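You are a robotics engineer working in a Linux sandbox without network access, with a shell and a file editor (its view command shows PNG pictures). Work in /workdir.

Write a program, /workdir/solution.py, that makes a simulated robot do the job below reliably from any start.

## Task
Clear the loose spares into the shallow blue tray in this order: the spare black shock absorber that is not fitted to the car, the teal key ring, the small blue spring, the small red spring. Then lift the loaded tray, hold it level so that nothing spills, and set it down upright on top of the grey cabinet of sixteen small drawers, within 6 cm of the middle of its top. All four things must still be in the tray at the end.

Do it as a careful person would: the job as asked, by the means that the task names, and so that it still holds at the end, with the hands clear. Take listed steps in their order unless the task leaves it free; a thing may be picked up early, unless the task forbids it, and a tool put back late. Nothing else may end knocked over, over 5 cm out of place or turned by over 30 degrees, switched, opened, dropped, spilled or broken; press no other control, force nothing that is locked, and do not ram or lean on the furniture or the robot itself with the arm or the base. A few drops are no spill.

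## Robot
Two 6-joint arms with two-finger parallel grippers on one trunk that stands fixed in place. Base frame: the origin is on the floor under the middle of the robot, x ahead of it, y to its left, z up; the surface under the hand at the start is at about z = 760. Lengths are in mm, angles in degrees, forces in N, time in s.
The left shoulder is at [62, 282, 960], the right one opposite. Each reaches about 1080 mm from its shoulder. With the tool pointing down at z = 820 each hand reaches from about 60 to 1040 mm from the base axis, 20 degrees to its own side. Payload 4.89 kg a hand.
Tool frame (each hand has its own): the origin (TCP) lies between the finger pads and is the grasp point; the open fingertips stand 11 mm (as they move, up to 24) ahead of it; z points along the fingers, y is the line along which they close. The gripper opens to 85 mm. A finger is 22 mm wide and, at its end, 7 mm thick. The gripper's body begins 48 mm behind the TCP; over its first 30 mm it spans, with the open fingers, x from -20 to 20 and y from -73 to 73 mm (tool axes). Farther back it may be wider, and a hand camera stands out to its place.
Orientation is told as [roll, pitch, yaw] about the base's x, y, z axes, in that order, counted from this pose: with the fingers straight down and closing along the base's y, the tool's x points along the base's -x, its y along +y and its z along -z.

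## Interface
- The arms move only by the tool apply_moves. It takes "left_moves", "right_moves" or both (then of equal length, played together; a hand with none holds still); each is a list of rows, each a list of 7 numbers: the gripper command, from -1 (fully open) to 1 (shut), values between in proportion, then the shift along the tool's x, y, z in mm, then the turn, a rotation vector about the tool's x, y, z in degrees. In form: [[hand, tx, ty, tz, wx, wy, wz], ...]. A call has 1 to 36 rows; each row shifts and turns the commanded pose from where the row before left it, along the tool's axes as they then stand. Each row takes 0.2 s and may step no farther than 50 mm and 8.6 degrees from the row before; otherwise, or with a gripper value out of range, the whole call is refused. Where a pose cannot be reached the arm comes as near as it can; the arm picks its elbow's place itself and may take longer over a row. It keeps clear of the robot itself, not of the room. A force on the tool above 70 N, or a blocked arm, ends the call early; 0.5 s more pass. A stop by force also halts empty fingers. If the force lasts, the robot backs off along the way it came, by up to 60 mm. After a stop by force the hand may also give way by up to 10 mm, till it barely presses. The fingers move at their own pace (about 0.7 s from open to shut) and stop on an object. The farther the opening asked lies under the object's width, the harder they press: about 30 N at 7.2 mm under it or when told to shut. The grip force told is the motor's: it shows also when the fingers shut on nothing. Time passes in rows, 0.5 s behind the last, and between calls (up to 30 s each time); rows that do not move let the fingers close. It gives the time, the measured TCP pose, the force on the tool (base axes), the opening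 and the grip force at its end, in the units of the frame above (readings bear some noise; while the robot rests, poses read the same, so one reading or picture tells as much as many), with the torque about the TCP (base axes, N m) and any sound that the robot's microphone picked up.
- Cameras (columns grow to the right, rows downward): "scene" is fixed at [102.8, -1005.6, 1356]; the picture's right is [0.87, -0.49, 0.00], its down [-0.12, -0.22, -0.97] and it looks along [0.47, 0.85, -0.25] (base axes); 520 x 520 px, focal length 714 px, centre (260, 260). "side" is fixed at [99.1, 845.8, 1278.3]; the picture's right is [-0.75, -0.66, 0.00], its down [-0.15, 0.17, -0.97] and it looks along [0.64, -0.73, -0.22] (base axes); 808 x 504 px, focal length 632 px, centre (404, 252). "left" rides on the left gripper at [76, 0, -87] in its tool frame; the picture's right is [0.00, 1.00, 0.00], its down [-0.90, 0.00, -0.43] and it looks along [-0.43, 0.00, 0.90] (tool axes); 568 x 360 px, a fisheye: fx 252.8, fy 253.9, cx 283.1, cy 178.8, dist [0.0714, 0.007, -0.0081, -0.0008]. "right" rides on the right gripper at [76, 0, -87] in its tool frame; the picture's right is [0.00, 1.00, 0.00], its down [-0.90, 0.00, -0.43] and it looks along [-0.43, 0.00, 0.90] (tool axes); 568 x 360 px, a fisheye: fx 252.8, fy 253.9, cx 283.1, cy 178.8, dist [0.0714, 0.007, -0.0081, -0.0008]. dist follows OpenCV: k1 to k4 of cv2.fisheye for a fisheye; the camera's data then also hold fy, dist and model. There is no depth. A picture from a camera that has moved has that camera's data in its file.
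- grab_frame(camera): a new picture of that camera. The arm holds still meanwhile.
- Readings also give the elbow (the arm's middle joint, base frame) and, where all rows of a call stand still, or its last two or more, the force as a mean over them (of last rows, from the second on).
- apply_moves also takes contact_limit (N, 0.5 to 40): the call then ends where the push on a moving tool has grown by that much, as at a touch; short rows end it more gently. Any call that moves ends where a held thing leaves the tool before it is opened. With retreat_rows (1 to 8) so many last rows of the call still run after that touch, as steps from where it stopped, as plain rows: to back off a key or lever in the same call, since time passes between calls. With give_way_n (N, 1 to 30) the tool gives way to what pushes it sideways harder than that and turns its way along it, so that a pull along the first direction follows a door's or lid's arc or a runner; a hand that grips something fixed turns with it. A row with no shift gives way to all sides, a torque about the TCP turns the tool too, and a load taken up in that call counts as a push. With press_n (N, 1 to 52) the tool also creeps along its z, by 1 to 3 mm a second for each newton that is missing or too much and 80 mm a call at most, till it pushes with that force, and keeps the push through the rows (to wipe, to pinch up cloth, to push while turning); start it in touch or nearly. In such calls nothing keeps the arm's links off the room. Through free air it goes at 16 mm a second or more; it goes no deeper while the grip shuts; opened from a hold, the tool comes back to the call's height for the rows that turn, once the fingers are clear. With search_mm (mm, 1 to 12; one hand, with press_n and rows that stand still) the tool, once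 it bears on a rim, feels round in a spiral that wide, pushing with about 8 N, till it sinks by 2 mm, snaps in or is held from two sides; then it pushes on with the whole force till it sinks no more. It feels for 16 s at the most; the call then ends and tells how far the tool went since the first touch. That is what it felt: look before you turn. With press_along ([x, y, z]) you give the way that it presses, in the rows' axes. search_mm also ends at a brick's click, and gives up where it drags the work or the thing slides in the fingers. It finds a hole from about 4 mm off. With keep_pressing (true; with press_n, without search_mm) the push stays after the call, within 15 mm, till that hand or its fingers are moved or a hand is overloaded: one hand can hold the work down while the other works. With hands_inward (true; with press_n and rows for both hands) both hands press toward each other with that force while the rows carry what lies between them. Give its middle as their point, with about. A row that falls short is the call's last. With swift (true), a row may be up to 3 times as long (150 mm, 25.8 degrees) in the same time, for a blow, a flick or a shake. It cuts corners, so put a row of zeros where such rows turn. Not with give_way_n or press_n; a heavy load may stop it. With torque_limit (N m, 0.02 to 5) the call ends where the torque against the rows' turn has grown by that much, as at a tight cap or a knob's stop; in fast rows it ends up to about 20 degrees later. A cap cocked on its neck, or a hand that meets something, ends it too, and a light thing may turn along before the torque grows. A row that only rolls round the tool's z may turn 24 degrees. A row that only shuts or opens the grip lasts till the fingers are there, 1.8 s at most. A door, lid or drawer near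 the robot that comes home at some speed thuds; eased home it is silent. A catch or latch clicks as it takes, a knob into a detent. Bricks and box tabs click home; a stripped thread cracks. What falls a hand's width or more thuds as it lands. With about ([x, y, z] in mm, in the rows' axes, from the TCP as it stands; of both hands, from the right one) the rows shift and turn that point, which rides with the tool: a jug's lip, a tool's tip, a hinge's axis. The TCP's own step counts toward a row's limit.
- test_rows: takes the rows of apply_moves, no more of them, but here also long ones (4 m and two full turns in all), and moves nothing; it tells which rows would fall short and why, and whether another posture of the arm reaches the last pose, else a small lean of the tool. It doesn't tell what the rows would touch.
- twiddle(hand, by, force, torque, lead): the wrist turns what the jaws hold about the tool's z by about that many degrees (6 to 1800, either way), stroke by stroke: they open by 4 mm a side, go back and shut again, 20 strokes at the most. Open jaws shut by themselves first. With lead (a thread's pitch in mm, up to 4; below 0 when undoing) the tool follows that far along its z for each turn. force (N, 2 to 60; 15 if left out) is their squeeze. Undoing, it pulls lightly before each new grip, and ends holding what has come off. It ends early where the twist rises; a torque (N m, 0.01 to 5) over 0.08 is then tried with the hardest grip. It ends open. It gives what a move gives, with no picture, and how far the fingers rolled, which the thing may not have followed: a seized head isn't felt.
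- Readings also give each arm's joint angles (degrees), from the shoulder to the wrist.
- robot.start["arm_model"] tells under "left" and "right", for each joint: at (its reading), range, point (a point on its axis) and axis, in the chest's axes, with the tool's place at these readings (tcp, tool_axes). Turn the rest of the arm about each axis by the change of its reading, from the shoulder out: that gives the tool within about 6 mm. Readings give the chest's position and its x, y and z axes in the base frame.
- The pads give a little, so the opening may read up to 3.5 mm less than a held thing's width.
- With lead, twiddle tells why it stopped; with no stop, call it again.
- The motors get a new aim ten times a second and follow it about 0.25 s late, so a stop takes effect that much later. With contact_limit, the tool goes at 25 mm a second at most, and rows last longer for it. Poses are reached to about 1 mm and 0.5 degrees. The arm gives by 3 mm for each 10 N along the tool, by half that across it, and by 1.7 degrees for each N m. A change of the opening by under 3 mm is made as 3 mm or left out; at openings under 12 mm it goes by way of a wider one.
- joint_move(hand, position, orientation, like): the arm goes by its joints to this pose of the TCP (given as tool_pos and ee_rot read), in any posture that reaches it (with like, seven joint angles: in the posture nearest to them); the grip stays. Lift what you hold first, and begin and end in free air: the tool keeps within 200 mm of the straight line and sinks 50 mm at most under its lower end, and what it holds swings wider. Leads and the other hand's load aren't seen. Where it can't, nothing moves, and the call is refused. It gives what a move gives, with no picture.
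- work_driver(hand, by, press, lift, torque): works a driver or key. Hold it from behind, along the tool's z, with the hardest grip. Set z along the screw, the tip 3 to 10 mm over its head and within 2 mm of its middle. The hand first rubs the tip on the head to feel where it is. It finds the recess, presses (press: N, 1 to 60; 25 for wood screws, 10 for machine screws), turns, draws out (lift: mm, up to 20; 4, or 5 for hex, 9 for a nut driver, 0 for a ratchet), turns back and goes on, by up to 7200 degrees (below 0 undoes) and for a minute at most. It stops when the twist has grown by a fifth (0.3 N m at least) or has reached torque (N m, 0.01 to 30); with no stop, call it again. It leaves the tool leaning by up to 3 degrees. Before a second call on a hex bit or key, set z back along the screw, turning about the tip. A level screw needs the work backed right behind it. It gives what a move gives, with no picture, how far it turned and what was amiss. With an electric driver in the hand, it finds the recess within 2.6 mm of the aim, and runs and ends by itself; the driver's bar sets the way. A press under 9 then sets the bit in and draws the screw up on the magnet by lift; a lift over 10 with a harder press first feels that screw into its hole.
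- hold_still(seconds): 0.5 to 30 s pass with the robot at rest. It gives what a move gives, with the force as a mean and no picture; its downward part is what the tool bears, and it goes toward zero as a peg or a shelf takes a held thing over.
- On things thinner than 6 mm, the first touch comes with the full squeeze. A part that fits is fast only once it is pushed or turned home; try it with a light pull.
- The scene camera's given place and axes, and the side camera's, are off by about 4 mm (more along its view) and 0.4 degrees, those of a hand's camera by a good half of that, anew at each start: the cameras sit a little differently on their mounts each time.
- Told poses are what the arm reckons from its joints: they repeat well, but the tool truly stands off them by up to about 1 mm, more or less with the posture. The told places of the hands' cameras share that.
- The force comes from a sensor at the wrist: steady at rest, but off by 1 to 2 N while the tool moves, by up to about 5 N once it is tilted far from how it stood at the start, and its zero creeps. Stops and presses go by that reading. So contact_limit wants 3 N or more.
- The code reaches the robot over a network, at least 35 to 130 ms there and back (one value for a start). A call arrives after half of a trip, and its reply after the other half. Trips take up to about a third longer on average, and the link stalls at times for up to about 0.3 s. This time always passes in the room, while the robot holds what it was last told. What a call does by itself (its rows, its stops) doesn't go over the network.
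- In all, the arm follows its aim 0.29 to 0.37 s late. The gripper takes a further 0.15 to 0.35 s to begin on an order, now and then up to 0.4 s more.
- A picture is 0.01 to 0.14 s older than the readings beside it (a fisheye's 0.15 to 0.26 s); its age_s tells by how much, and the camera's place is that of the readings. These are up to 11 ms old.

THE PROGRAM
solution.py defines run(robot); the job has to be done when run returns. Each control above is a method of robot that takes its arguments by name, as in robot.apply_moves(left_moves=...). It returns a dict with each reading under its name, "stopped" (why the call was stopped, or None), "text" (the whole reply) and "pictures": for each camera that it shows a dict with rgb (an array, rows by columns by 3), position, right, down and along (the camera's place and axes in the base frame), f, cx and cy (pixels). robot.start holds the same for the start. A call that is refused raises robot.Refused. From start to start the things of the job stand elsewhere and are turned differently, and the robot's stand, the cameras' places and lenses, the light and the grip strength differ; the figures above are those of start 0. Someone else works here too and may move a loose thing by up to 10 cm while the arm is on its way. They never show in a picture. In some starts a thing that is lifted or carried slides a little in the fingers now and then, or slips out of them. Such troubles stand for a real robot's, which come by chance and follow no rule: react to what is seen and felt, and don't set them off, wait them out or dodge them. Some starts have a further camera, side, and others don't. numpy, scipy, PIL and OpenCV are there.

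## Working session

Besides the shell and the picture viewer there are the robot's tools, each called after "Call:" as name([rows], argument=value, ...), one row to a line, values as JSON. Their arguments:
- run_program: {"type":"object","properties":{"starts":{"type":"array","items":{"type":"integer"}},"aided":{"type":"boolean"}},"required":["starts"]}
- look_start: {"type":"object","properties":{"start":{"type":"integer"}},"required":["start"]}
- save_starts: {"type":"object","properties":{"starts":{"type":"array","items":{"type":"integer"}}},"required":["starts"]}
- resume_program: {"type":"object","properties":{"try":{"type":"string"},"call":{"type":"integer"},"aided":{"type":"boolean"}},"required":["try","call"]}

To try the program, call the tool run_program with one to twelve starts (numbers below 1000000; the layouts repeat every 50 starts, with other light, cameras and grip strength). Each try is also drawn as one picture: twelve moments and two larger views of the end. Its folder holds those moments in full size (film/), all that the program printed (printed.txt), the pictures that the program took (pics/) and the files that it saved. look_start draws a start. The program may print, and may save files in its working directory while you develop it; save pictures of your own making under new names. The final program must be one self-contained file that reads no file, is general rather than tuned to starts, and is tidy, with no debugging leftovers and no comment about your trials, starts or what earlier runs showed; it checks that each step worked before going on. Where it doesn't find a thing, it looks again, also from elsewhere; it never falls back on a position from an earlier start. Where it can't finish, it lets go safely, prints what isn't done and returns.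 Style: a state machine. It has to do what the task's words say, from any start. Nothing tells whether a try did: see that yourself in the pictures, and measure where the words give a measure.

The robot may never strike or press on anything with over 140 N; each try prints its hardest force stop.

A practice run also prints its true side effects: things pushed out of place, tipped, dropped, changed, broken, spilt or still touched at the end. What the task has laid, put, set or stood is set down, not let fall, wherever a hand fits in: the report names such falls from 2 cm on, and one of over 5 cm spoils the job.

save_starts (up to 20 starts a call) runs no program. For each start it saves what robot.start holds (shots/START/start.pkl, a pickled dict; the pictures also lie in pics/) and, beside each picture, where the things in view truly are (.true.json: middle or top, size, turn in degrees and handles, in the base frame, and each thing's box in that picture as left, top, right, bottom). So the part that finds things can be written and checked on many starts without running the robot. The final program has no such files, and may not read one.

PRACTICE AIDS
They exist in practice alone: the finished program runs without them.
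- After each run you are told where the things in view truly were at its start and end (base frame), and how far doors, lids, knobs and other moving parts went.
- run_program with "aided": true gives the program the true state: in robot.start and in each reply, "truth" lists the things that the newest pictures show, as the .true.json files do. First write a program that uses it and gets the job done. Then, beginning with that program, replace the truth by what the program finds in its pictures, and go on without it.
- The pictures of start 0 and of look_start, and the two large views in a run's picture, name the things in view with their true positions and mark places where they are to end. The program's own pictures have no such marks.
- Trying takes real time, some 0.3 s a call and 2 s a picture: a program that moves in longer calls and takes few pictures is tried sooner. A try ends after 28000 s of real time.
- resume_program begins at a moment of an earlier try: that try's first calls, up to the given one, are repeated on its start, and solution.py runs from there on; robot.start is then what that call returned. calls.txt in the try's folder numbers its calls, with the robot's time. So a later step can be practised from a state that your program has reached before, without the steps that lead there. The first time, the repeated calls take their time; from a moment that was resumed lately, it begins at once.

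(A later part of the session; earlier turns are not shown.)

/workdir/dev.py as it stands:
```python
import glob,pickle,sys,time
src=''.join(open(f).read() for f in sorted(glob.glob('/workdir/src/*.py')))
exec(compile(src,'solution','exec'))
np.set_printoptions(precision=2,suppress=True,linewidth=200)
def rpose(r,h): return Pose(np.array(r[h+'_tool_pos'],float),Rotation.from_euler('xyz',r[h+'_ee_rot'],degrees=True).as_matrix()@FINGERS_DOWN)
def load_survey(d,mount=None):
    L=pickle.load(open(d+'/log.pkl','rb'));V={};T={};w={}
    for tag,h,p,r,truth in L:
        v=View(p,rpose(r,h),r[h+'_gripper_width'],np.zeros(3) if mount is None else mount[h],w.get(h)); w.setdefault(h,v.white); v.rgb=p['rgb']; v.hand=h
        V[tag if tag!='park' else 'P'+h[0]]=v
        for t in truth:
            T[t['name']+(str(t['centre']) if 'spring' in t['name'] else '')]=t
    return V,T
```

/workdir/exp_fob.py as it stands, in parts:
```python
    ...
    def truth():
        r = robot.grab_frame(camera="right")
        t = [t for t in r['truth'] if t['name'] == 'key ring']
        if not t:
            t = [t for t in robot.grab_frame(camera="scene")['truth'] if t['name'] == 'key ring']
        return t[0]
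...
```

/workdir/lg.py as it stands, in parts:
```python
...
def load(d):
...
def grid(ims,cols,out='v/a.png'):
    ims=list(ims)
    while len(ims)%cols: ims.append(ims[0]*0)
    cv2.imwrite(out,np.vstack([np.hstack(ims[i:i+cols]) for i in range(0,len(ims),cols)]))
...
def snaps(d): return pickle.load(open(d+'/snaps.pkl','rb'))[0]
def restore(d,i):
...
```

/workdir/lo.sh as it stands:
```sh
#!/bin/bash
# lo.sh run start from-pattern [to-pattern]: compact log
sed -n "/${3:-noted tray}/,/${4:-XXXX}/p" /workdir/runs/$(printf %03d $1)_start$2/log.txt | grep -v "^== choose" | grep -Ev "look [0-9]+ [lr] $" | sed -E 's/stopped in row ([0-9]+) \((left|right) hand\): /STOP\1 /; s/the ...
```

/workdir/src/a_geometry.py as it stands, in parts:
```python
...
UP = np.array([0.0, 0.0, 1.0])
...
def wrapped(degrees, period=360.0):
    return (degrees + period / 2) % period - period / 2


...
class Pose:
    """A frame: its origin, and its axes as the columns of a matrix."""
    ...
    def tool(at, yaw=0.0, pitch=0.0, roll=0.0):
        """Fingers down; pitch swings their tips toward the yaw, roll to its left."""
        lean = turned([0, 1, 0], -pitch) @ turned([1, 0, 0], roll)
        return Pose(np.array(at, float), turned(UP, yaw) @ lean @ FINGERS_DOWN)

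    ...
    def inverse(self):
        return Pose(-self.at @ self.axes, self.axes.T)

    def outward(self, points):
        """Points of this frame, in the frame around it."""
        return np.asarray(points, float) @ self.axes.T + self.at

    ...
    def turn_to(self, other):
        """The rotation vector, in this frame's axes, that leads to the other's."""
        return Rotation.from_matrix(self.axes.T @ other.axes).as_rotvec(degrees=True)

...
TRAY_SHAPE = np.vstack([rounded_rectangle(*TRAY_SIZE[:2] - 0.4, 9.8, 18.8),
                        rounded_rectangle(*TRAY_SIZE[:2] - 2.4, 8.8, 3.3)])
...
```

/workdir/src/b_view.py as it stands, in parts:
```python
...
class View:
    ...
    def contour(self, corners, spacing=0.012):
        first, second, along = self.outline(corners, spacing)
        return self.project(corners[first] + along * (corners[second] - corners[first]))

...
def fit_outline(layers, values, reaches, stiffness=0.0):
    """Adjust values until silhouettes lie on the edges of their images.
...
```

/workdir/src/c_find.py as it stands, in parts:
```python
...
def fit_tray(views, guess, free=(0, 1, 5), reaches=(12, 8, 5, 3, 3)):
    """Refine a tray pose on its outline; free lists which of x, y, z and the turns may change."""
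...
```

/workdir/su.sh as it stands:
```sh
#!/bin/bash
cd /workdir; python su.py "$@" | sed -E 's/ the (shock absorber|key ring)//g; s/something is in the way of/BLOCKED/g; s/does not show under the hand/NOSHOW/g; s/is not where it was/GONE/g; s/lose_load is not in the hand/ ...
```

Call:
run_program(starts=[103,101,113,104,110,117,122,119], aided=true)

```text
start 103: the program ran to its end; ended at 407 s after 182 calls; force stops 0; side effects: none; picture: runs/020_start103/film.png
truly, at the start (base frame, mm): shock absorber middle [834.0, -278.0, 781.0], turned -90.0 degrees; parts tray middle [532.0, -8.0, 770.0], turned -31.0 degrees; key ring middle [963.0, -23.0, 777.0], turned 117.0 degrees; shock spring middle [618.0, -168.0, 772.0], turned 8.0 degrees; shock spring middle [542.0, -360.0, 772.0], turned -64.0 degrees; small parts cabinet top top [935.0, 265.0, 1060.0], turned -90.0 degrees
truly, at the end (base frame, mm): shock absorber middle [914.0, 265.0, 1072.0], turned 48.0 degrees; parts tray middle [936.0, 264.0, 1070.0], turned -10.0 degrees; key ring middle [952.0, 253.0, 1067.0], turned -154.0 degrees; shock spring middle [958.0, 281.0, 1076.0], turned 74.0 degrees; shock spring middle [908.0, 288.0, 1076.0], turned 49.0 degrees; small parts cabinet top top [935.0, 265.0, 1060.0], turned -90.0 degrees; wire spool middle [350.0, -350.0, 775.0], turned -90.0 degrees
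truly, parts that move: upper wheel nuts drawer slides from 0 (shut) to 125 (open) mm: 0 at the start, 0 to 0 on the way, 0 at the end; drive pins drawer slides from 0 (shut) to 125 (open) mm: 0 at the start, 0 to 0 on the way, 0 at the end; upper washers drawer slides from 0 (shut) to 125 (open) mm: 0 at the start, 0 to 0 on the way, 0 at the end; upper screws drawer slides from 0 (shut) to 125 (open) mm: 0 at the start, 0 to 0 on the way, 0 at the end; lower wheel nuts drawer slides from 0 (shut) to 125 (open) mm: 0 at the start, 0 to 0 on the way, 0 at the end; shocks drawer slides from 0 (shut) to 125 (open) mm: 0 at the start, 0 to 0 on the way, 0 at the end; lower washers drawer slides from 0 (shut) to 125 (open) mm: 0 at the start, 0 to 0 on the way, 0 at the end; lower screws drawer slides from 0 (shut) to 125 (open) mm: 0 at the start, 0 to 0 on the way, 0 at the end
Setback: the key ring met something above the tray's floor.
Done: the loaded tray stands 1 mm from the middle of the cabinet's top.

start 101: the program ran to its end; ended at 415 s after 185 calls; force stops 0; side effects: none; picture: runs/020_start101/film.png
truly, at the start (base frame, mm): shock absorber middle [884.0, -278.0, 781.0], turned -90.0 degrees; parts tray middle [833.0, 203.0, 770.0], turned 107.0 degrees; key ring middle [839.0, -111.0, 777.0], turned 91.0 degrees; shock spring middle [627.0, -280.0, 772.0], turned -141.0 degrees; shock spring middle [549.0, -254.0, 772.0], turned 40.0 degrees; small parts cabinet top top [985.0, 265.0, 1060.0], turned -90.0 degrees; car work stand middle [560.0, -175.0, 785.0], turned 0.0 degrees
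truly, at the end (base frame, mm): shock absorber middle [993.0, 258.0, 1072.0], turned 127.0 degrees; parts tray middle [976.0, 265.0, 1070.0], turned 170.0 degrees; key ring middle [953.0, 270.0, 1067.0], turned 93.0 degrees; shock spring middle [974.0, 253.0, 1076.0], turned -112.0 degrees; shock spring middle [1010.0, 279.0, 1076.0], turned 124.0 degrees; small parts cabinet top top [985.0, 265.0, 1060.0], turned -90.0 degrees; wire spool middle [400.0, -350.0, 775.0], turned -90.0 degrees
truly, parts that move: upper wheel nuts drawer slides from 0 (shut) to 125 (open) mm: 0 at the start, 0 to 0 on the way, 0 at the end; drive pins drawer slides from 0 (shut) to 125 (open) mm: 0 at the start, 0 to 0 on the way, 0 at the end; upper washers drawer slides from 0 (shut) to 125 (open) mm: 0 at the start, 0 to 0 on the way, 0 at the end; upper screws drawer slides from 0 (shut) to 125 (open) mm: 0 at the start, 0 to 0 on the way, 0 at the end; lower wheel nuts drawer slides from 0 (shut) to 125 (open) mm: 0 at the start, 0 to 0 on the way, 0 at the end; shocks drawer slides from 0 (shut) to 125 (open) mm: 0 at the start, 0 to 0 on the way, 0 at the end; lower washers drawer slides from 0 (shut) to 125 (open) mm: 0 at the start, 0 to 0 on the way, 0 at the end; lower screws drawer slides from 0 (shut) to 125 (open) mm: 0 at the start, 0 to 0 on the way, 0 at the end
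Setback: the red spring does not show under the hand.
Done: the loaded tray stands 9 mm from the middle of the cabinet's top.

start 113: the program ran to its end; ended at 490 s after 277 calls; force stops 0; side effects: none; picture: runs/020_start113/film.png
truly, at the start (base frame, mm): shock absorber middle [884.0, -328.0, 781.0], turned -90.0 degrees; parts tray middle [852.0, 87.0, 770.0], turned 106.0 degrees; key ring middle [891.0, -93.0, 777.0], turned -143.0 degrees; shock spring middle [553.0, -11.0, 772.0], turned -158.0 degrees; shock spring middle [622.0, -102.0, 772.0], turned 132.0 degrees; small parts cabinet top top [985.0, 215.0, 1060.0], turned -90.0 degrees
truly, at the end (base frame, mm): shock absorber middle [1002.0, 216.0, 1072.0], turned 133.0 degrees; parts tray middle [979.0, 215.0, 1070.0], turned 170.0 degrees; key ring middle [958.0, 221.0, 1067.0], turned -96.0 degrees; shock spring middle [1012.0, 229.0, 1076.0], turned -76.0 degrees; shock spring middle [981.0, 198.0, 1076.0], turned -144.0 degrees; small parts cabinet top top [985.0, 215.0, 1060.0], turned -90.0 degrees; wire spool middle [400.0, -400.0, 775.0], turned -90.0 degrees
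truly, parts that move: drive pins drawer slides from 0 (shut) to 125 (open) mm: 0 at the start, 0 to 0 on the way, 0 at the end; upper wheel nuts drawer slides from 0 (shut) to 125 (open) mm: 0 at the start, 0 to 0 on the way, 0 at the end; upper screws drawer slides from 0 (shut) to 125 (open) mm: 0 at the start, 0 to 0 on the way, 0 at the end; upper washers drawer slides from 0 (shut) to 125 (open) mm: 0 at the start, 0 to 0 on the way, 0 at the end; shocks drawer slides from 0 (shut) to 125 (open) mm: 0 at the start, 0 to 0 on the way, 0 at the end; lower wheel nuts drawer slides from 0 (shut) to 125 (open) mm: 0 at the start, 0 to 0 on the way, 0 at the end; lower screws drawer slides from 0 (shut) to 125 (open) mm: 0 at the start, 0 to 0 on the way, 0 at the end; upper pinions drawer slides from 0 (shut) to 125 (open) mm: 0 at the start, 0 to 0 on the way, 0 at the end
Setback: something is in the way of the tray.
Setback: the tray is not in the hand.
Done: the loaded tray stands 6 mm from the middle of the cabinet's top.

start 104: the program ran to its end; ended at 327 s after 167 calls; force stops 0; side effects: none; picture: runs/020_start104/film.png
truly, at the start (base frame, mm): shock absorber middle [834.0, -278.0, 781.0], turned -90.0 degrees; parts tray middle [564.0, -11.0, 770.0], turned -140.0 degrees; key ring middle [793.0, -201.0, 777.0], turned -50.0 degrees; shock spring middle [737.0, 146.0, 772.0], turned -172.0 degrees; shock spring middle [625.0, -275.0, 772.0], turned 71.0 degrees; small parts cabinet top top [935.0, 265.0, 1060.0], turned -90.0 degrees; car work stand middle [510.0, -175.0, 785.0], turned 0.0 degrees
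truly, at the end (base frame, mm): shock absorber middle [946.0, 262.0, 1072.0], turned -52.0 degrees; parts tray middle [928.0, 266.0, 1070.0], turned 170.0 degrees; key ring middle [910.0, 271.0, 1067.0], turned 75.0 degrees; shock spring middle [894.0, 268.0, 1076.0], turned 168.0 degrees; shock spring middle [965.0, 278.0, 1076.0], turned 52.0 degrees; small parts cabinet top top [935.0, 265.0, 1060.0], turned -90.0 degrees; wire spool middle [350.0, -350.0, 775.0], turned -90.0 degrees
truly, parts that move: upper wheel nuts drawer slides from 0 (shut) to 125 (open) mm: 0 at the start, 0 to 0 on the way, 0 at the end; drive pins drawer slides from 0 (shut) to 125 (open) mm: 0 at the start, 0 to 0 on the way, 0 at the end; upper washers drawer slides from 0 (shut) to 125 (open) mm: 0 at the start, 0 to 0 on the way, 0 at the end; upper screws drawer slides from 0 (shut) to 125 (open) mm: 0 at the start, 0 to 0 on the way, 0 at the end; lower wheel nuts drawer slides from 0 (shut) to 125 (open) mm: 0 at the start, 0 to 0 on the way, 0 at the end; shocks drawer slides from 0 (shut) to 125 (open) mm: 0 at the start, 0 to 0 on the way, 0 at the end; lower washers drawer slides from 0 (shut) to 125 (open) mm: 0 at the start, 0 to 0 on the way, 0 at the end; lower screws drawer slides from 0 (shut) to 125 (open) mm: 0 at the start, 0 to 0 on the way, 0 at the end
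Setback: the blue spring does not show under the hand.
Done: the loaded tray stands 8 mm from the middle of the cabinet's top.

start 110: the program ran to its end; ended at 317 s after 156 calls; force stops 0; side effects: none; picture: runs/020_start110/film.png
truly, at the start (base frame, mm): shock absorber middle [834.0, -228.0, 781.0], turned -90.0 degrees; parts tray middle [640.0, 79.0, 770.0], turned 90.0 degrees; key ring middle [966.0, 31.0, 777.0], turned 178.0 degrees; shock spring middle [704.0, -47.0, 772.0], turned 17.0 degrees; shock spring middle [613.0, -56.0, 772.0], turned -141.0 degrees; small parts cabinet top top [935.0, 315.0, 1060.0], turned -90.0 degrees
truly, at the end (base frame, mm): shock absorber middle [952.0, 318.0, 1072.0], turned -42.0 degrees; parts tray middle [933.0, 315.0, 1070.0], turned 0.0 degrees; key ring middle [909.0, 314.0, 1067.0], turned 100.0 degrees; shock spring middle [933.0, 307.0, 1076.0], turned -94.0 degrees; shock spring middle [967.0, 332.0, 1076.0], turned 161.0 degrees; small parts cabinet top top [935.0, 315.0, 1060.0], turned -90.0 degrees; wire spool middle [350.0, -300.0, 775.0], turned -90.0 degrees
truly, parts that move: upper wheel nuts drawer slides from 0 (shut) to 125 (open) mm: 0 at the start, 0 to 0 on the way, 0 at the end; upper washers drawer slides from 0 (shut) to 125 (open) mm: 0 at the start, 0 to 0 on the way, 0 at the end; drive pins drawer slides from 0 (shut) to 125 (open) mm: 0 at the start, 0 to 0 on the way, 0 at the end; lower wheel nuts drawer slides from 0 (shut) to 125 (open) mm: 0 at the start, 0 to 0 on the way, 0 at the end; upper screws drawer slides from 0 (shut) to 125 (open) mm: 0 at the start, 0 to 0 on the way, 0 at the end; lower washers drawer slides from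 0 (shut) to 125 (open) mm: 0 at the start, 0 to 0 on the way, 0 at the end; shocks drawer slides from 0 (shut) to 125 (open) mm: 0 at the start, 0 to 0 on the way, 0 at the end; lower screws drawer slides from 0 (shut) to 125 (open) mm: 0 at the start, 0 to 0 on the way, 0 at the end
Done: the loaded tray stands 1 mm from the middle of the cabinet's top.

start 117: the program ran to its end; ended at 416 s after 181 calls; force stops 0; side effects: none; picture: runs/020_start117/film.png
truly, at the start (base frame, mm): shock absorber middle [884.0, -228.0, 781.0], turned -90.0 degrees; parts tray middle [845.0, 187.0, 770.0], turned -71.0 degrees; key ring middle [970.0, 67.0, 777.0], turned -10.0 degrees; shock spring middle [659.0, -106.0, 772.0], turned 147.0 degrees; shock spring middle [663.0, -52.0, 772.0], turned 167.0 degrees; small parts cabinet top top [985.0, 315.0, 1060.0], turned -90.0 degrees
truly, at the end (base frame, mm): shock absorber middle [968.0, 318.0, 1072.0], turned 130.0 degrees; parts tray middle [986.0, 314.0, 1070.0], turned -10.0 degrees; key ring middle [1008.0, 309.0, 1067.0], turned -93.0 degrees; shock spring middle [954.0, 300.0, 1076.0], turned -161.0 degrees; shock spring middle [989.0, 333.0, 1076.0], turned -130.0 degrees; small parts cabinet top top [985.0, 315.0, 1060.0], turned -90.0 degrees; wire spool middle [400.0, -300.0, 775.0], turned -90.0 degrees
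truly, parts that move: upper wheel nuts drawer slides from 0 (shut) to 125 (open) mm: 0 at the start, 0 to 0 on the way, 0 at the end; upper washers drawer slides from 0 (shut) to 125 (open) mm: 0 at the start, 0 to 0 on the way, 0 at the end; drive pins drawer slides from 0 (shut) to 125 (open) mm: 0 at the start, 0 to 0 on the way, 0 at the end; lower wheel nuts drawer slides from 0 (shut) to 125 (open) mm: 0 at the start, 0 to 0 on the way, 0 at the end; upper screws drawer slides from 0 (shut) to 125 (open) mm: 0 at the start, 0 to 0 on the way, 0 at the end; lower washers drawer slides from 0 (shut) to 125 (open) mm: 0 at the start, 0 to 0 on the way, 0 at the end; shocks drawer slides from 0 (shut) to 125 (open) mm: 0 at the start, 0 to 0 on the way, 0 at the end; lower screws drawer slides from 0 (shut) to 125 (open) mm: 0 at the start, 0 to 0 on the way, 0 at the end
Done: the loaded tray stands 1 mm from the middle of the cabinet's top.

start 122: the program ran to its end; ended at 326 s after 161 calls; force stops 0; side effects: none; picture: runs/020_start122/film.png
truly, at the start (base frame, mm): shock absorber middle [884.0, -228.0, 781.0], turned -90.0 degrees; parts tray middle [681.0, -17.0, 770.0], turned 84.0 degrees; key ring middle [905.0, 9.0, 777.0], turned -38.0 degrees; shock spring middle [656.0, -116.0, 772.0], turned -41.0 degrees; shock spring middle [746.0, -60.0, 772.0], turned 147.0 degrees; small parts cabinet top top [985.0, 315.0, 1060.0], turned -90.0 degrees
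truly, at the end (base frame, mm): shock absorber middle [959.0, 321.0, 1072.0], turned -53.0 degrees; parts tray middle [978.0, 313.0, 1070.0], turned -11.0 degrees; key ring middle [1001.0, 309.0, 1067.0], turned -94.0 degrees; shock spring middle [981.0, 335.0, 1076.0], turned -132.0 degrees; shock spring middle [941.0, 297.0, 1076.0], turned 49.0 degrees; small parts cabinet top top [985.0, 315.0, 1060.0], turned -90.0 degrees; wire spool middle [400.0, -300.0, 775.0], turned -90.0 degrees
truly, parts that move: upper wheel nuts drawer slides from 0 (shut) to 125 (open) mm: 0 at the start, 0 to 0 on the way, 0 at the end; upper washers drawer slides from 0 (shut) to 125 (open) mm: 0 at the start, 0 to 0 on the way, 0 at the end; drive pins drawer slides from 0 (shut) to 125 (open) mm: 0 at the start, 0 to 0 on the way, 0 at the end; lower wheel nuts drawer slides from 0 (shut) to 125 (open) mm: 0 at the start, 0 to 0 on the way, 0 at the end; upper screws drawer slides from 0 (shut) to 125 (open) mm: 0 at the start, 0 to 0 on the way, 0 at the end; lower washers drawer slides from 0 (shut) to 125 (open) mm: 0 at the start, 0 to 0 on the way, 0 at the end; shocks drawer slides from 0 (shut) to 125 (open) mm: 0 at the start, 0 to 0 on the way, 0 at the end; lower screws drawer slides from 0 (shut) to 125 (open) mm: 0 at the start, 0 to 0 on the way, 0 at the end
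Setback: the blue spring does not show under the hand.
Done: the loaded tray stands 8 mm from the middle of the cabinet's top.

start 119: the program ran to its end; ended at 390 s after 188 calls; force stops 0; side effects: none; picture: runs/020_start119/film.png
truly, at the start (base frame, mm): shock absorber middle [834.0, -228.0, 781.0], turned -90.0 degrees; parts tray middle [776.0, 253.0, 770.0], turned 175.0 degrees; key ring middle [797.0, 17.0, 777.0], turned 148.0 degrees; shock spring middle [556.0, -45.0, 772.0], turned -50.0 degrees; shock spring middle [545.0, -238.0, 772.0], turned 25.0 degrees; small parts cabinet top top [935.0, 315.0, 1060.0], turned -90.0 degrees; car work stand middle [510.0, -125.0, 785.0], turned 0.0 degrees
truly, at the end (base frame, mm): shock absorber middle [915.0, 317.0, 1072.0], turned 58.0 degrees; parts tray middle [938.0, 317.0, 1070.0], turned -180.0 degrees; key ring middle [955.0, 314.0, 1067.0], turned -144.0 degrees; shock spring middle [970.0, 304.0, 1076.0], turned -108.0 degrees; shock spring middle [905.0, 339.0, 1076.0], turned 63.0 degrees; small parts cabinet top top [935.0, 315.0, 1060.0], turned -90.0 degrees; wire spool middle [350.0, -300.0, 775.0], turned -90.0 degrees
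truly, parts that move: upper wheel nuts drawer slides from 0 (shut) to 125 (open) mm: 0 at the start, 0 to 0 on the way, 0 at the end; upper washers drawer slides from 0 (shut) to 125 (open) mm: 0 at the start, 0 to 0 on the way, 0 at the end; drive pins drawer slides from 0 (shut) to 125 (open) mm: 0 at the start, 0 to 0 on the way, 0 at the end; lower wheel nuts drawer slides from 0 (shut) to 125 (open) mm: 0 at the start, 0 to 0 on the way, 0 at the end; upper screws drawer slides from 0 (shut) to 125 (open) mm: 0 at the start, 0 to 0 on the way, 0 at the end; lower washers drawer slides from 0 (shut) to 125 (open) mm: 0 at the start, 0 to 0 on the way, 0 at the end; shocks drawer slides from 0 (shut) to 125 (open) mm: 0 at the start, 0 to 0 on the way, 0 at the end; lower screws drawer slides from 0 (shut) to 125 (open) mm: 0 at the start, 0 to 0 on the way, 0 at the end
Setback: the key ring is not in the hand.
Done: the loaded tray stands 1 mm from the middle of the cabinet's top.
```

```bash
cd /workdir; ./su.sh 20 | fold -w 220; W=150 ./lo.sh 20 113 "== shift_tray" "== locate" | head -90 | grep -v "in hand"
```

```text
020_start101  | SCAN | SHIFT a-0 > a0 | shock a-4 > a0 | key p-6 a-1 > p-6 a-0 | blue a-0 > a-3 | red !! pick the red spring NOSHOW | red a1 > a-2 | TAKE p28 a-0 > p28 a0 | FINISH
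020_start103  | SCAN | shock a-5 > a0 | key c2.6 M p36 a-1 | key c1.9 M p24 a-0 | key s-10 a-1 > HELD[-9, -7, 0] t0 a12 HELD[-9, -7, 2] t9 !! put met something above the tray's floor > HELD[-9, -7, 2] t10 HELD[-9, -7, 2]
 t9 a2 HELD[-9, -7, 2] t9 | blue a-0 > a-3 | red p12 a0 > HELD[-1, 0, 1] t12 p12 a-1 | TAKE p22 a-1 > p22 a-0 | FINISH
020_start104  | SCAN | shock a-4 > a-0 | key a-0 > a4 | blue !! pick the blue spring NOSHOW | blue p18 a1 > HELD[-1, -1, 0] t17 p18 a-0 | red a-0 > a-2 | TAKE p22 a-1 > HELD[0, 0, -7] t3 SLID > p18 a-0 | FINISH
020_start110  | SCAN | shock a-4 > a1 | key c3.1 M p36 a1 | key p18 a2 > HELD[-4, -3, 1] t18 p18 a0 | blue a0 > a-0 | red a0 > a-0 | TAKE p22 a-0 > HELD[1, -1, -5] t2 HELD[1, -1, -8] t3 SLID > p19 a-1 | FINISH
020_start113  | SCAN | SHIFT p20 a14 !! take_up BLOCKED the tray | SHIFT a-1 > SLID > SLID > SLID > SLID > SLID > SLID > SLID > SLID > SLID > SLID > SLID > SLID > SLID > SLID > SLID > SLID > SLID > SLID > SLID > SLID > S
LID > SLID > SLID > SLID > SLID > SLID > SLID > SLID > SLID > SLID > SLID > SLID > SLID > LEFT !! lose_load the tray is not in the hand | shock p12 a-3 > HELD[1, 0, 0] t12 p12 a-0 | key p6 a-2 > p6 a-3 | blue a-1 > HELD[
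1, 0, 0] t8 a-2 | red a1 > a-2 | TAKE p28 a-0 > p28 a0 | FINISH
020_start117  | SCAN | SHIFT p20 a0 > p20 a0 | shock p-6 a-6 > p-6 a1 | key c2.8 M p36 a-1 | key p18 a-1 > HELD[7, -1, -2] t18 p18 a-2 | blue a-1 > a-2 | red a0 > a-0 | TAKE p28 a0 > p28 a0 | FINISH
020_start119  | SCAN | SHIFT a0 > a6 | shock a-6 > a0 | key a1 !! LOST | key a1 > a3 | blue a-0 > a-3 | red a0 > a0 | TAKE p22 a-0 > p22 a0 | FINISH
020_start122  | SCAN | shock a-4 > a-1 | key p12 a1 > HELD[5, -3, -2] t12 p12 a-0 | blue !! pick the blue spring NOSHOW | blue a-0 > a-3 | red a-0 > a-0 | TAKE p28 a0 > p28 a0 | FINISH
== shift_tray shock absorber cpu 8
 #30 r n14 t53 [380.3 -380.9 1198.6] [0.1 0.0 0.2] w 85.2 0.1 F [0.2 0.7 -0.2] 
 #31 l n18 t58 [840.8 60.3 882.7] [14.8 -23.9 -29.9] w 85.2 0.0 F [0.0 -0.4 -0.9] 
 noted tray [852.2 87.0 760.0] yaw 105.5 tilt 0.0 |true-est [-0.2 -0.0 0.0] yaw 106 tilt 0
 grasp cost 1.1 skew 0 open 17 
 #33 r n1 t85 [380.5 -380.7 1199.4] [0.1 0.1 0.3] w 16.8 0.1 F [0.3 -0.1 -1.1] 
 #34 l n18 t89 [379.7 379.3 1199.1] [0.0 -0.3 -0.1] w 85.2 0.2 F [-0.2 0.1 -0.5] 
 #35 r n21 t95 [837.6 132.6 843.4] [0.3 -19.9 15.2] w 16.8 0.0 F [0.1 0.0 0.2] 
 noted tray [853.4 87.0 760.0] yaw 105.7 tilt 0.0 |true-est [-1.4 -0.0 0.0] yaw 106 tilt 0
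 #37 r n21 t98 [837.6 132.2 806.7] [-0.1 -20.1 15.9] w 16.8 0.0 F [0.5 0.3 0.7] STOP13 touch
 lower goal [837.0 132.8 792.2] yaw 16 pitch 20 roll 0 above 14.5
 !! take_up something is in the way of the tray
== recover  cpu 34
 #38 r n1 t101 [837.7 132.3 806.6] [-0.1 -20.2 15.9] w 20.1 0.1 F [0.4 0.2 2.0] 
 #39 r n7 t103 [837.5 132.3 856.1] [-0.1 -20.1 15.9] w 20.1 0.0 F [0.5 -0.3 -0.6] 
 #40 r n1 t104 [837.5 132.2 855.9] [-0.1 -20.1 15.9] w 84.9 0.0 F [0.2 0.0 -0.7] 
== shift_tray shock absorber cpu 34
 #41 r n21 t110 [379.6 -377.6 1201.0] [-0.1 -0.2 -0.1] w 84.9 0.0 F [0.9 -0.3 -0.9] 
 #42 l n18 t114 [842.6 62.0 881.2] [15.0 -23.9 -29.9] w 85.2 0.1 F [0.9 -0.2 -0.2] 
 #43 look 16 l parts tra [804.0 117.0 770.0] 106
 #44 l n5 t116 [823.1 107.6 882.6] [-0.1 -15.9 -30.2] w 85.2 0.0 F [1.2 0.3 -1.1] 
 noted tray [804.0 116.3 760.0] yaw 105.5 tilt 0.0 |true-est [0.0 0.7 0.0] yaw 106 tilt 0
 grasp cost 0.6 skew 0 open 17 
 #46 l n1 t147 [823.3 107.6 882.4] [-0.1 -15.9 -30.2] w 17.1 0.0 F [0.8 -0.1 -0.3] 
 #47 l n11 t150 [768.8 106.3 840.5] [0.1 0.0 -74.2] w 17.1 0.1 F [0.7 0.0 -0.1] 
 noted tray [803.8 116.0 760.0] yaw 105.6 tilt 0.0 |true-est [0.2 1.0 0.0] yaw 106 tilt 0
 #49 l n20 t155 [769.8 106.6 789.1] [0.1 0.0 -74.7] w 17.1 0.0 F [0.4 0.6 0.3] 
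 lower goal [769.2 106.3 789.9] yaw -74 pitch -0 roll 0 above -0.8
 noted tray [803.9 116.8 760.0] yaw 106.0 tilt 0.0 |true-est [0.1 0.2 0.0] yaw 106 tilt 0
 #51 l n1 t156 [769.8 106.6 789.2] [0.0 0.0 -74.7] w 2.7 37.4 F [0.6 0.6 0.4] 
 #52 l n10 t159 [757.0 84.9 811.4] [0.0 0.0 -74.7] w 2.7 37.6 F [0.8 0.5 -0.9] 
== set_tray  cpu 64
 #53 look 20 l parts tra [791.0 95.0 792.0] 105
 held tray yaw 106 true-est [-0.1 -0.1 -0.2] yaw 105 tilt 0
 #54 l n18 t164 [680.8 -101.9 811.0] [-0.1 0.0 -105.0] w 2.7 37.6 F [0.7 0.1 0.4] 
 #55 look 21 l parts tra [716.0 -111.0 792.0] 75
 held tray yaw 76 true-est [0.7 -0.7 0.3] yaw 75 tilt 0
== set_tray  cpu 64
 held tray yaw 77 true-est [0.3 0.4 -0.8] yaw 75 tilt 0
 #57 l n5 t166 [679.5 -98.2 806.4] [6.0 -3.4 -107.5] w 2.7 37.4 F [0.8 -0.4 -0.9] 
 #58 look 23 l parts tra [716.0 -109.0 791.0] 72 tilt 7
 held tray yaw 75 true-est [0.7 1.5 -1.2] yaw 72 tilt 7
== set_tray  cpu 64
 held tray yaw 73 true-est [0.2 1.0 3.5] yaw 72 tilt 7
 #60 l n5 t168 [682.0 -100.8 818.2] [-3.9 -1.3 -105.0] w 2.7 37.4 F [0.6 -0.3 -0.5] 
 #61 look 25 l parts tra [715.0 -109.0 796.0] 75 tilt 4
 held tray yaw 75 true-est [-0.2 0.5 2.9] yaw 75 tilt 4
== set_tray  cpu 64
 held tray yaw 77 true-est [-0.5 1.1 -0.8] yaw 75 tilt 4
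 #63 l n5 t170 [678.7 -98.0 806.1] [5.6 -3.3 -106.9] w 2.7 37.5 F [1.2 0.2 0.0] 
 #64 look 27 l parts tra [715.0 -109.0 790.0] 73 tilt 6
 held tray yaw 76 true-est [0.3 0.7 -0.7] yaw 73 tilt 6
== set_tray  cpu 64
 held tray yaw 74 true-est [0.1 0.8 3.1] yaw 73 tilt 6
 #66 l n5 t172 [681.8 -100.6 817.5] [-4.0 -1.4 -105.2] w 2.7 37.4 F [1.2 0.7 -0.9] 
 #67 look 29 l parts tra [715.0 -110.0 796.0] 75 tilt 4
 held tray yaw 75 true-est [0.1 -0.1 3.8] yaw 75 tilt 4
== set_tray  cpu 64
 held tray yaw 77 true-est [-0.4 0.4 -0.6] yaw 75 tilt 4
 #69 l n5 t173 [678.7 -97.8 807.0] [6.2 -3.2 -107.2] w 2.7 37.6 F [0.5 -0.1 -0.7] 
 #70 look 31 l parts tra [715.0 -109.0 792.0] 73 tilt 7
 held tray yaw 76 true-est [0.1 1.0 -0.7] yaw 73 tilt 7
== set_tray  cpu 65
 held tray yaw 73 true-est [-0.3 0.7 4.1] yaw 73 tilt 7
 #72 l n5 t175 [681.8 -101.1 817.3] [-4.3 -1.3 -104.8] w 2.7 37.6 F [0.9 0.2 -1.4] 
 #73 look 33 l parts tra [715.0 -110.0 795.0] 75 tilt 5
 held tray yaw 76 true-est [0.0 -0.1 3.5] yaw 75 tilt 5
== set_tray  cpu 65
 held tray yaw 77 true-est [-0.4 0.5 -0.9] yaw 75 tilt 5
 #75 l n5 t177 [678.8 -97.9 807.5] [5.8 -3.3 -107.6] w 2.7 37.6 F [1.0 0.0 -1.0] 
 #76 look 35 l parts tra [715.0 -109.0 792.0] 72 tilt 7
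 held tray yaw 75 true-est [0.2 1.2 -0.6] yaw 72 tilt 7
== set_tray  cpu 65
 held tray yaw 73 true-est [-0.2 0.9 3.7] yaw 72 tilt 7
```

```bash
cd /workdir; cat > t39.py <<'E'
from t13 import *
d='runs/020_start113'; V=load(d); S=snaps(d); ims=[]
k0=[i for i,s in enumerate(S) if s['tag']=='set_tray'][0]; job=restore(d,k0); arm=[a for a in job.arms if a.load][0]; inh=arm.load.pose
for i in (20,21,22,23,25,27):
    v=V[i]; th=v.tool@inh; im=np.ascontiguousarray(v.rgb[:,:,::-1]).copy(); im[~v.open]//=2
    f=fit_tray([v],th,free=range(6),reaches=(12,12,8,5,3,3))
    print(i,(th.inverse()@f).at,th.turn_to(f))
    for p,c in ((th,(0,255,255)),(f,(0,0,255))):
        for q in v.contour(p.outward(TRAY_SHAPE),0.03): cv2.circle(im,tuple(q.round().astype(int).tolist()),1,c,-1)
    ims.append(im)
grid([cv2.resize(i,None,fx=1,fy=1,interpolation=cv2.INTER_AREA) for i in ims[:4]],2)
E
python t39.py
```

```text
20 [ 0.13 -1.6  -3.85] [-2.7  -2.62  0.99]
21 [-0.37  0.43  1.12] [ 5.84 -3.47  1.9 ]
22 [-0.35  0.41  1.2 ] [ 5.9  -3.53  1.95]
23 [ 0.17 -1.24 -3.81] [-4.4  -1.41 -0.16]
25 [0.02 0.43 0.28] [ 5.66 -3.7   1.99]
27 [-0.24 -1.2  -3.65] [-4.21 -1.24 -0.21]
```

View /workdir/v/a.png

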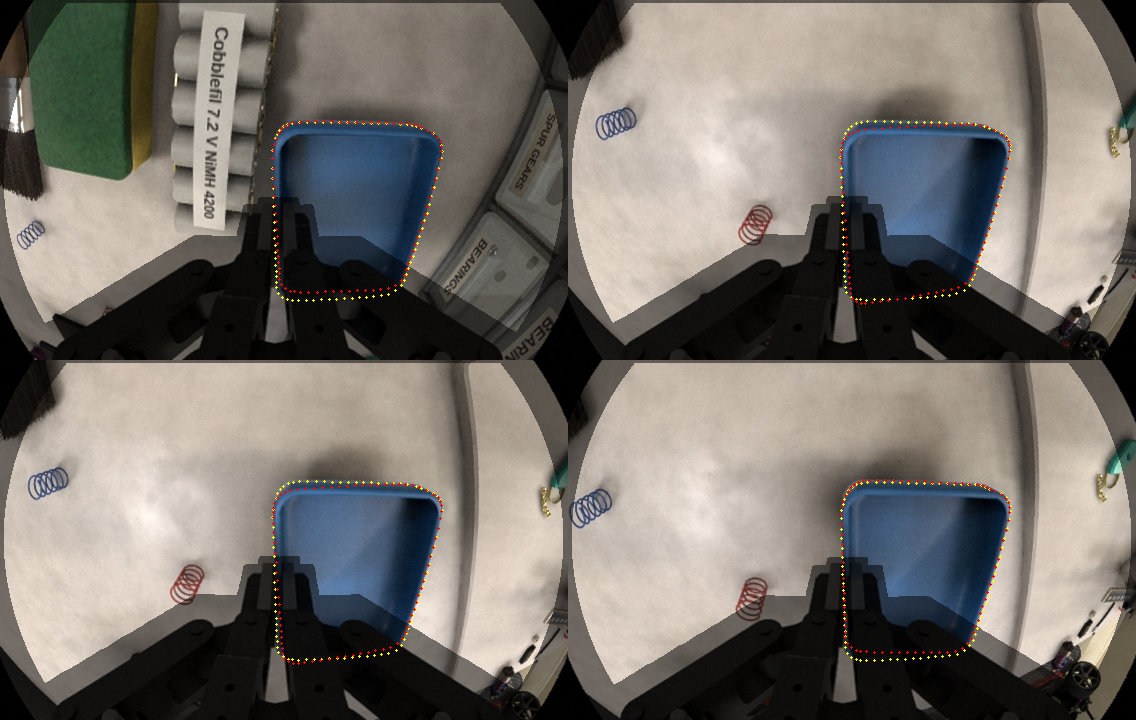

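```bash
cd /workdir; cat > t40.py <<'E'
from t13 import *
import dev
def share_of(view,guess,free,reaches):
    def moved(values):
        change = np.zeros(6); change[list(free)] = values
        return guess @ Pose(change[:3], Rotation.from_rotvec(change[3:], degrees=True).as_matrix())
    v,s=fit_outline([(view,view.blueness,view.open,lambda v:moved(v).outward(TRAY_SHAPE))],np.zeros(len(free)),reaches,stiffness=0.02)
    return s,np.linalg.norm(v)
rows=[]
for d in sorted(glob.glob('runs/%s*'%sys.argv[1])):
    V=load(d); S=snaps(d); done=set()
    for k,s in enumerate(S[:-1]):
        if s['tag']!='set_tray': continue
        a=[a for a in s['arms'] if a[2]]
        if not a: continue
        inh=Pose(*a[0][2][0])
        if '113' in d and s['n']>24 and s['n']<95: continue
        for i in range(s['n'],S[k+1]['n']):
            v=V[i]
            if v.e['state']!='set_tray' or 'parts tray' not in v.truth: continue
            th=v.tool@inh; t=v.truth['parts tray'][0]
            err=np.linalg.norm([np.linalg.norm(th.outward(10*UP)-t['centre']),wrapped(th.yaw-t['yaw'],180),th.tilt-t.get('tilt',0)])
            f=fit_tray([v],th,free=range(6),reaches=(12,12,8,5,3,3)); e=f and np.linalg.norm([f.at-th.at,th.turn_to(f)])
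            sh,mv=share_of(v,th,(0,1,2),(4,3))
            rows.append((err,e or -1,sh,mv))
            if err>3.5 or (e or 9)>5 or sh<0.85 or mv>4: print(d[5:],i,'w%.0f'%v.opening,'true %.1f fit %.1f | share %.2f move %.1f'%(err,e or -1,sh,mv))
print(len(rows))
E
(python t40.py 01[57] > v/o1.txt & python t40.py 02 > v/o2.txt; python t40.py 018 >> v/o2.txt; wait); cat v/o1.txt v/o2.txt
```

```text
015_start18 17 w3 true 1.8 fit 7.3 | share 1.00 move 1.9
015_start18 18 w3 true 2.2 fit 6.4 | share 1.00 move 2.1
015_start18 67 w75 true 13.7 fit -1.0 | share 0.40 move 3.5
015_start18 68 w75 true 13.6 fit -1.0 | share 0.12 move 2.4
015_start18 69 w75 true 13.2 fit -1.0 | share 0.12 move 2.7
017_start25 49 w75 true 6.0 fit 7.0 | share 0.60 move 1.6
017_start25 50 w75 true 5.4 fit 6.4 | share 0.57 move 1.5
017_start25 51 w75 true 5.8 fit 6.4 | share 0.81 move 2.2
017_start26 56 w75 true 4.0 fit 1.2 | share 0.98 move 1.2
017_start26 57 w75 true 3.8 fit 3.9 | share 0.95 move 3.0
017_start28 55 w75 true 3.8 fit 4.6 | share 0.97 move 3.5
017_start28 56 w75 true 3.3 fit 5.0 | share 0.99 move 4.4
017_start67 76 w75 true 9.9 fit 9.8 | share 0.43 move 2.0
62
020_start101 17 w3 true 0.5 fit 6.4 | share 0.94 move 1.2
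020_start104 57 w75 true 7.9 fit 8.1 | share 0.51 move 4.0
020_start110 50 w75 true 5.2 fit 5.5 | share 0.77 move 4.3
020_start110 51 w75 true 8.7 fit 9.4 | share 0.69 move 5.6
020_start113 20 w3 true 1.0 fit 5.7 | share 0.95 move 1.5
020_start113 21 w3 true 1.2 fit 7.2 | share 0.95 move 1.2
020_start113 22 w3 true 7.4 fit 0.1 | share 0.92 move 0.1
020_start113 23 w3 true 7.9 fit 11.4 | share 0.91 move 0.5
020_start113 24 w3 true 4.9 fit 0.4 | share 0.97 move 0.2
020_start113 25 w3 true 5.0 fit 11.0 | share 0.95 move 0.5
020_start119 18 w3 true 5.2 fit 5.4 | share 1.00 move 0.8
40
018_start52 52 w75 true 4.1 fit 4.4 | share 0.79 move 2.3
018_start52 53 w75 true 4.1 fit 4.6 | share 0.81 move 1.9
018_start55 18 w3 true 7.1 fit 10.5 | share 0.97 move 7.4
018_start55 19 w3 true 4.7 fit 0.1 | share 0.96 move 0.1
018_start55 20 w3 true 5.0 fit 0.8 | share 0.97 move 0.3
018_start55 62 w62 true 21.7 fit -1.0 | share 0.45 move 3.8
018_start55 100 w3 true 8.2 fit 8.8 | share 1.00 move 8.7
018_start55 107 w3 true 1.0 fit 5.5 | share 0.96 move 1.4
018_start55 108 w3 true 0.9 fit 5.3 | share 0.96 move 1.6
018_start55 121 w75 true 4.4 fit 4.8 | share 0.75 move 3.3
018_start55 122 w75 true 7.5 fit 8.1 | share 0.78 move 3.9
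018_start56 55 w3 true 2.3 fit 5.2 | share 0.90 move 1.9
018_start62 51 w75 true 15.3 fit -1.0 | share 0.19 move 2.5
018_start62 52 w75 true 15.0 fit -1.0 | share 0.16 move 2.3
018_start62 57 w75 true 3.8 fit 4.9 | share 0.79 move 2.2
018_start62 74 w3 true 1.5 fit 6.0 | share 0.96 move 1.1
63
```

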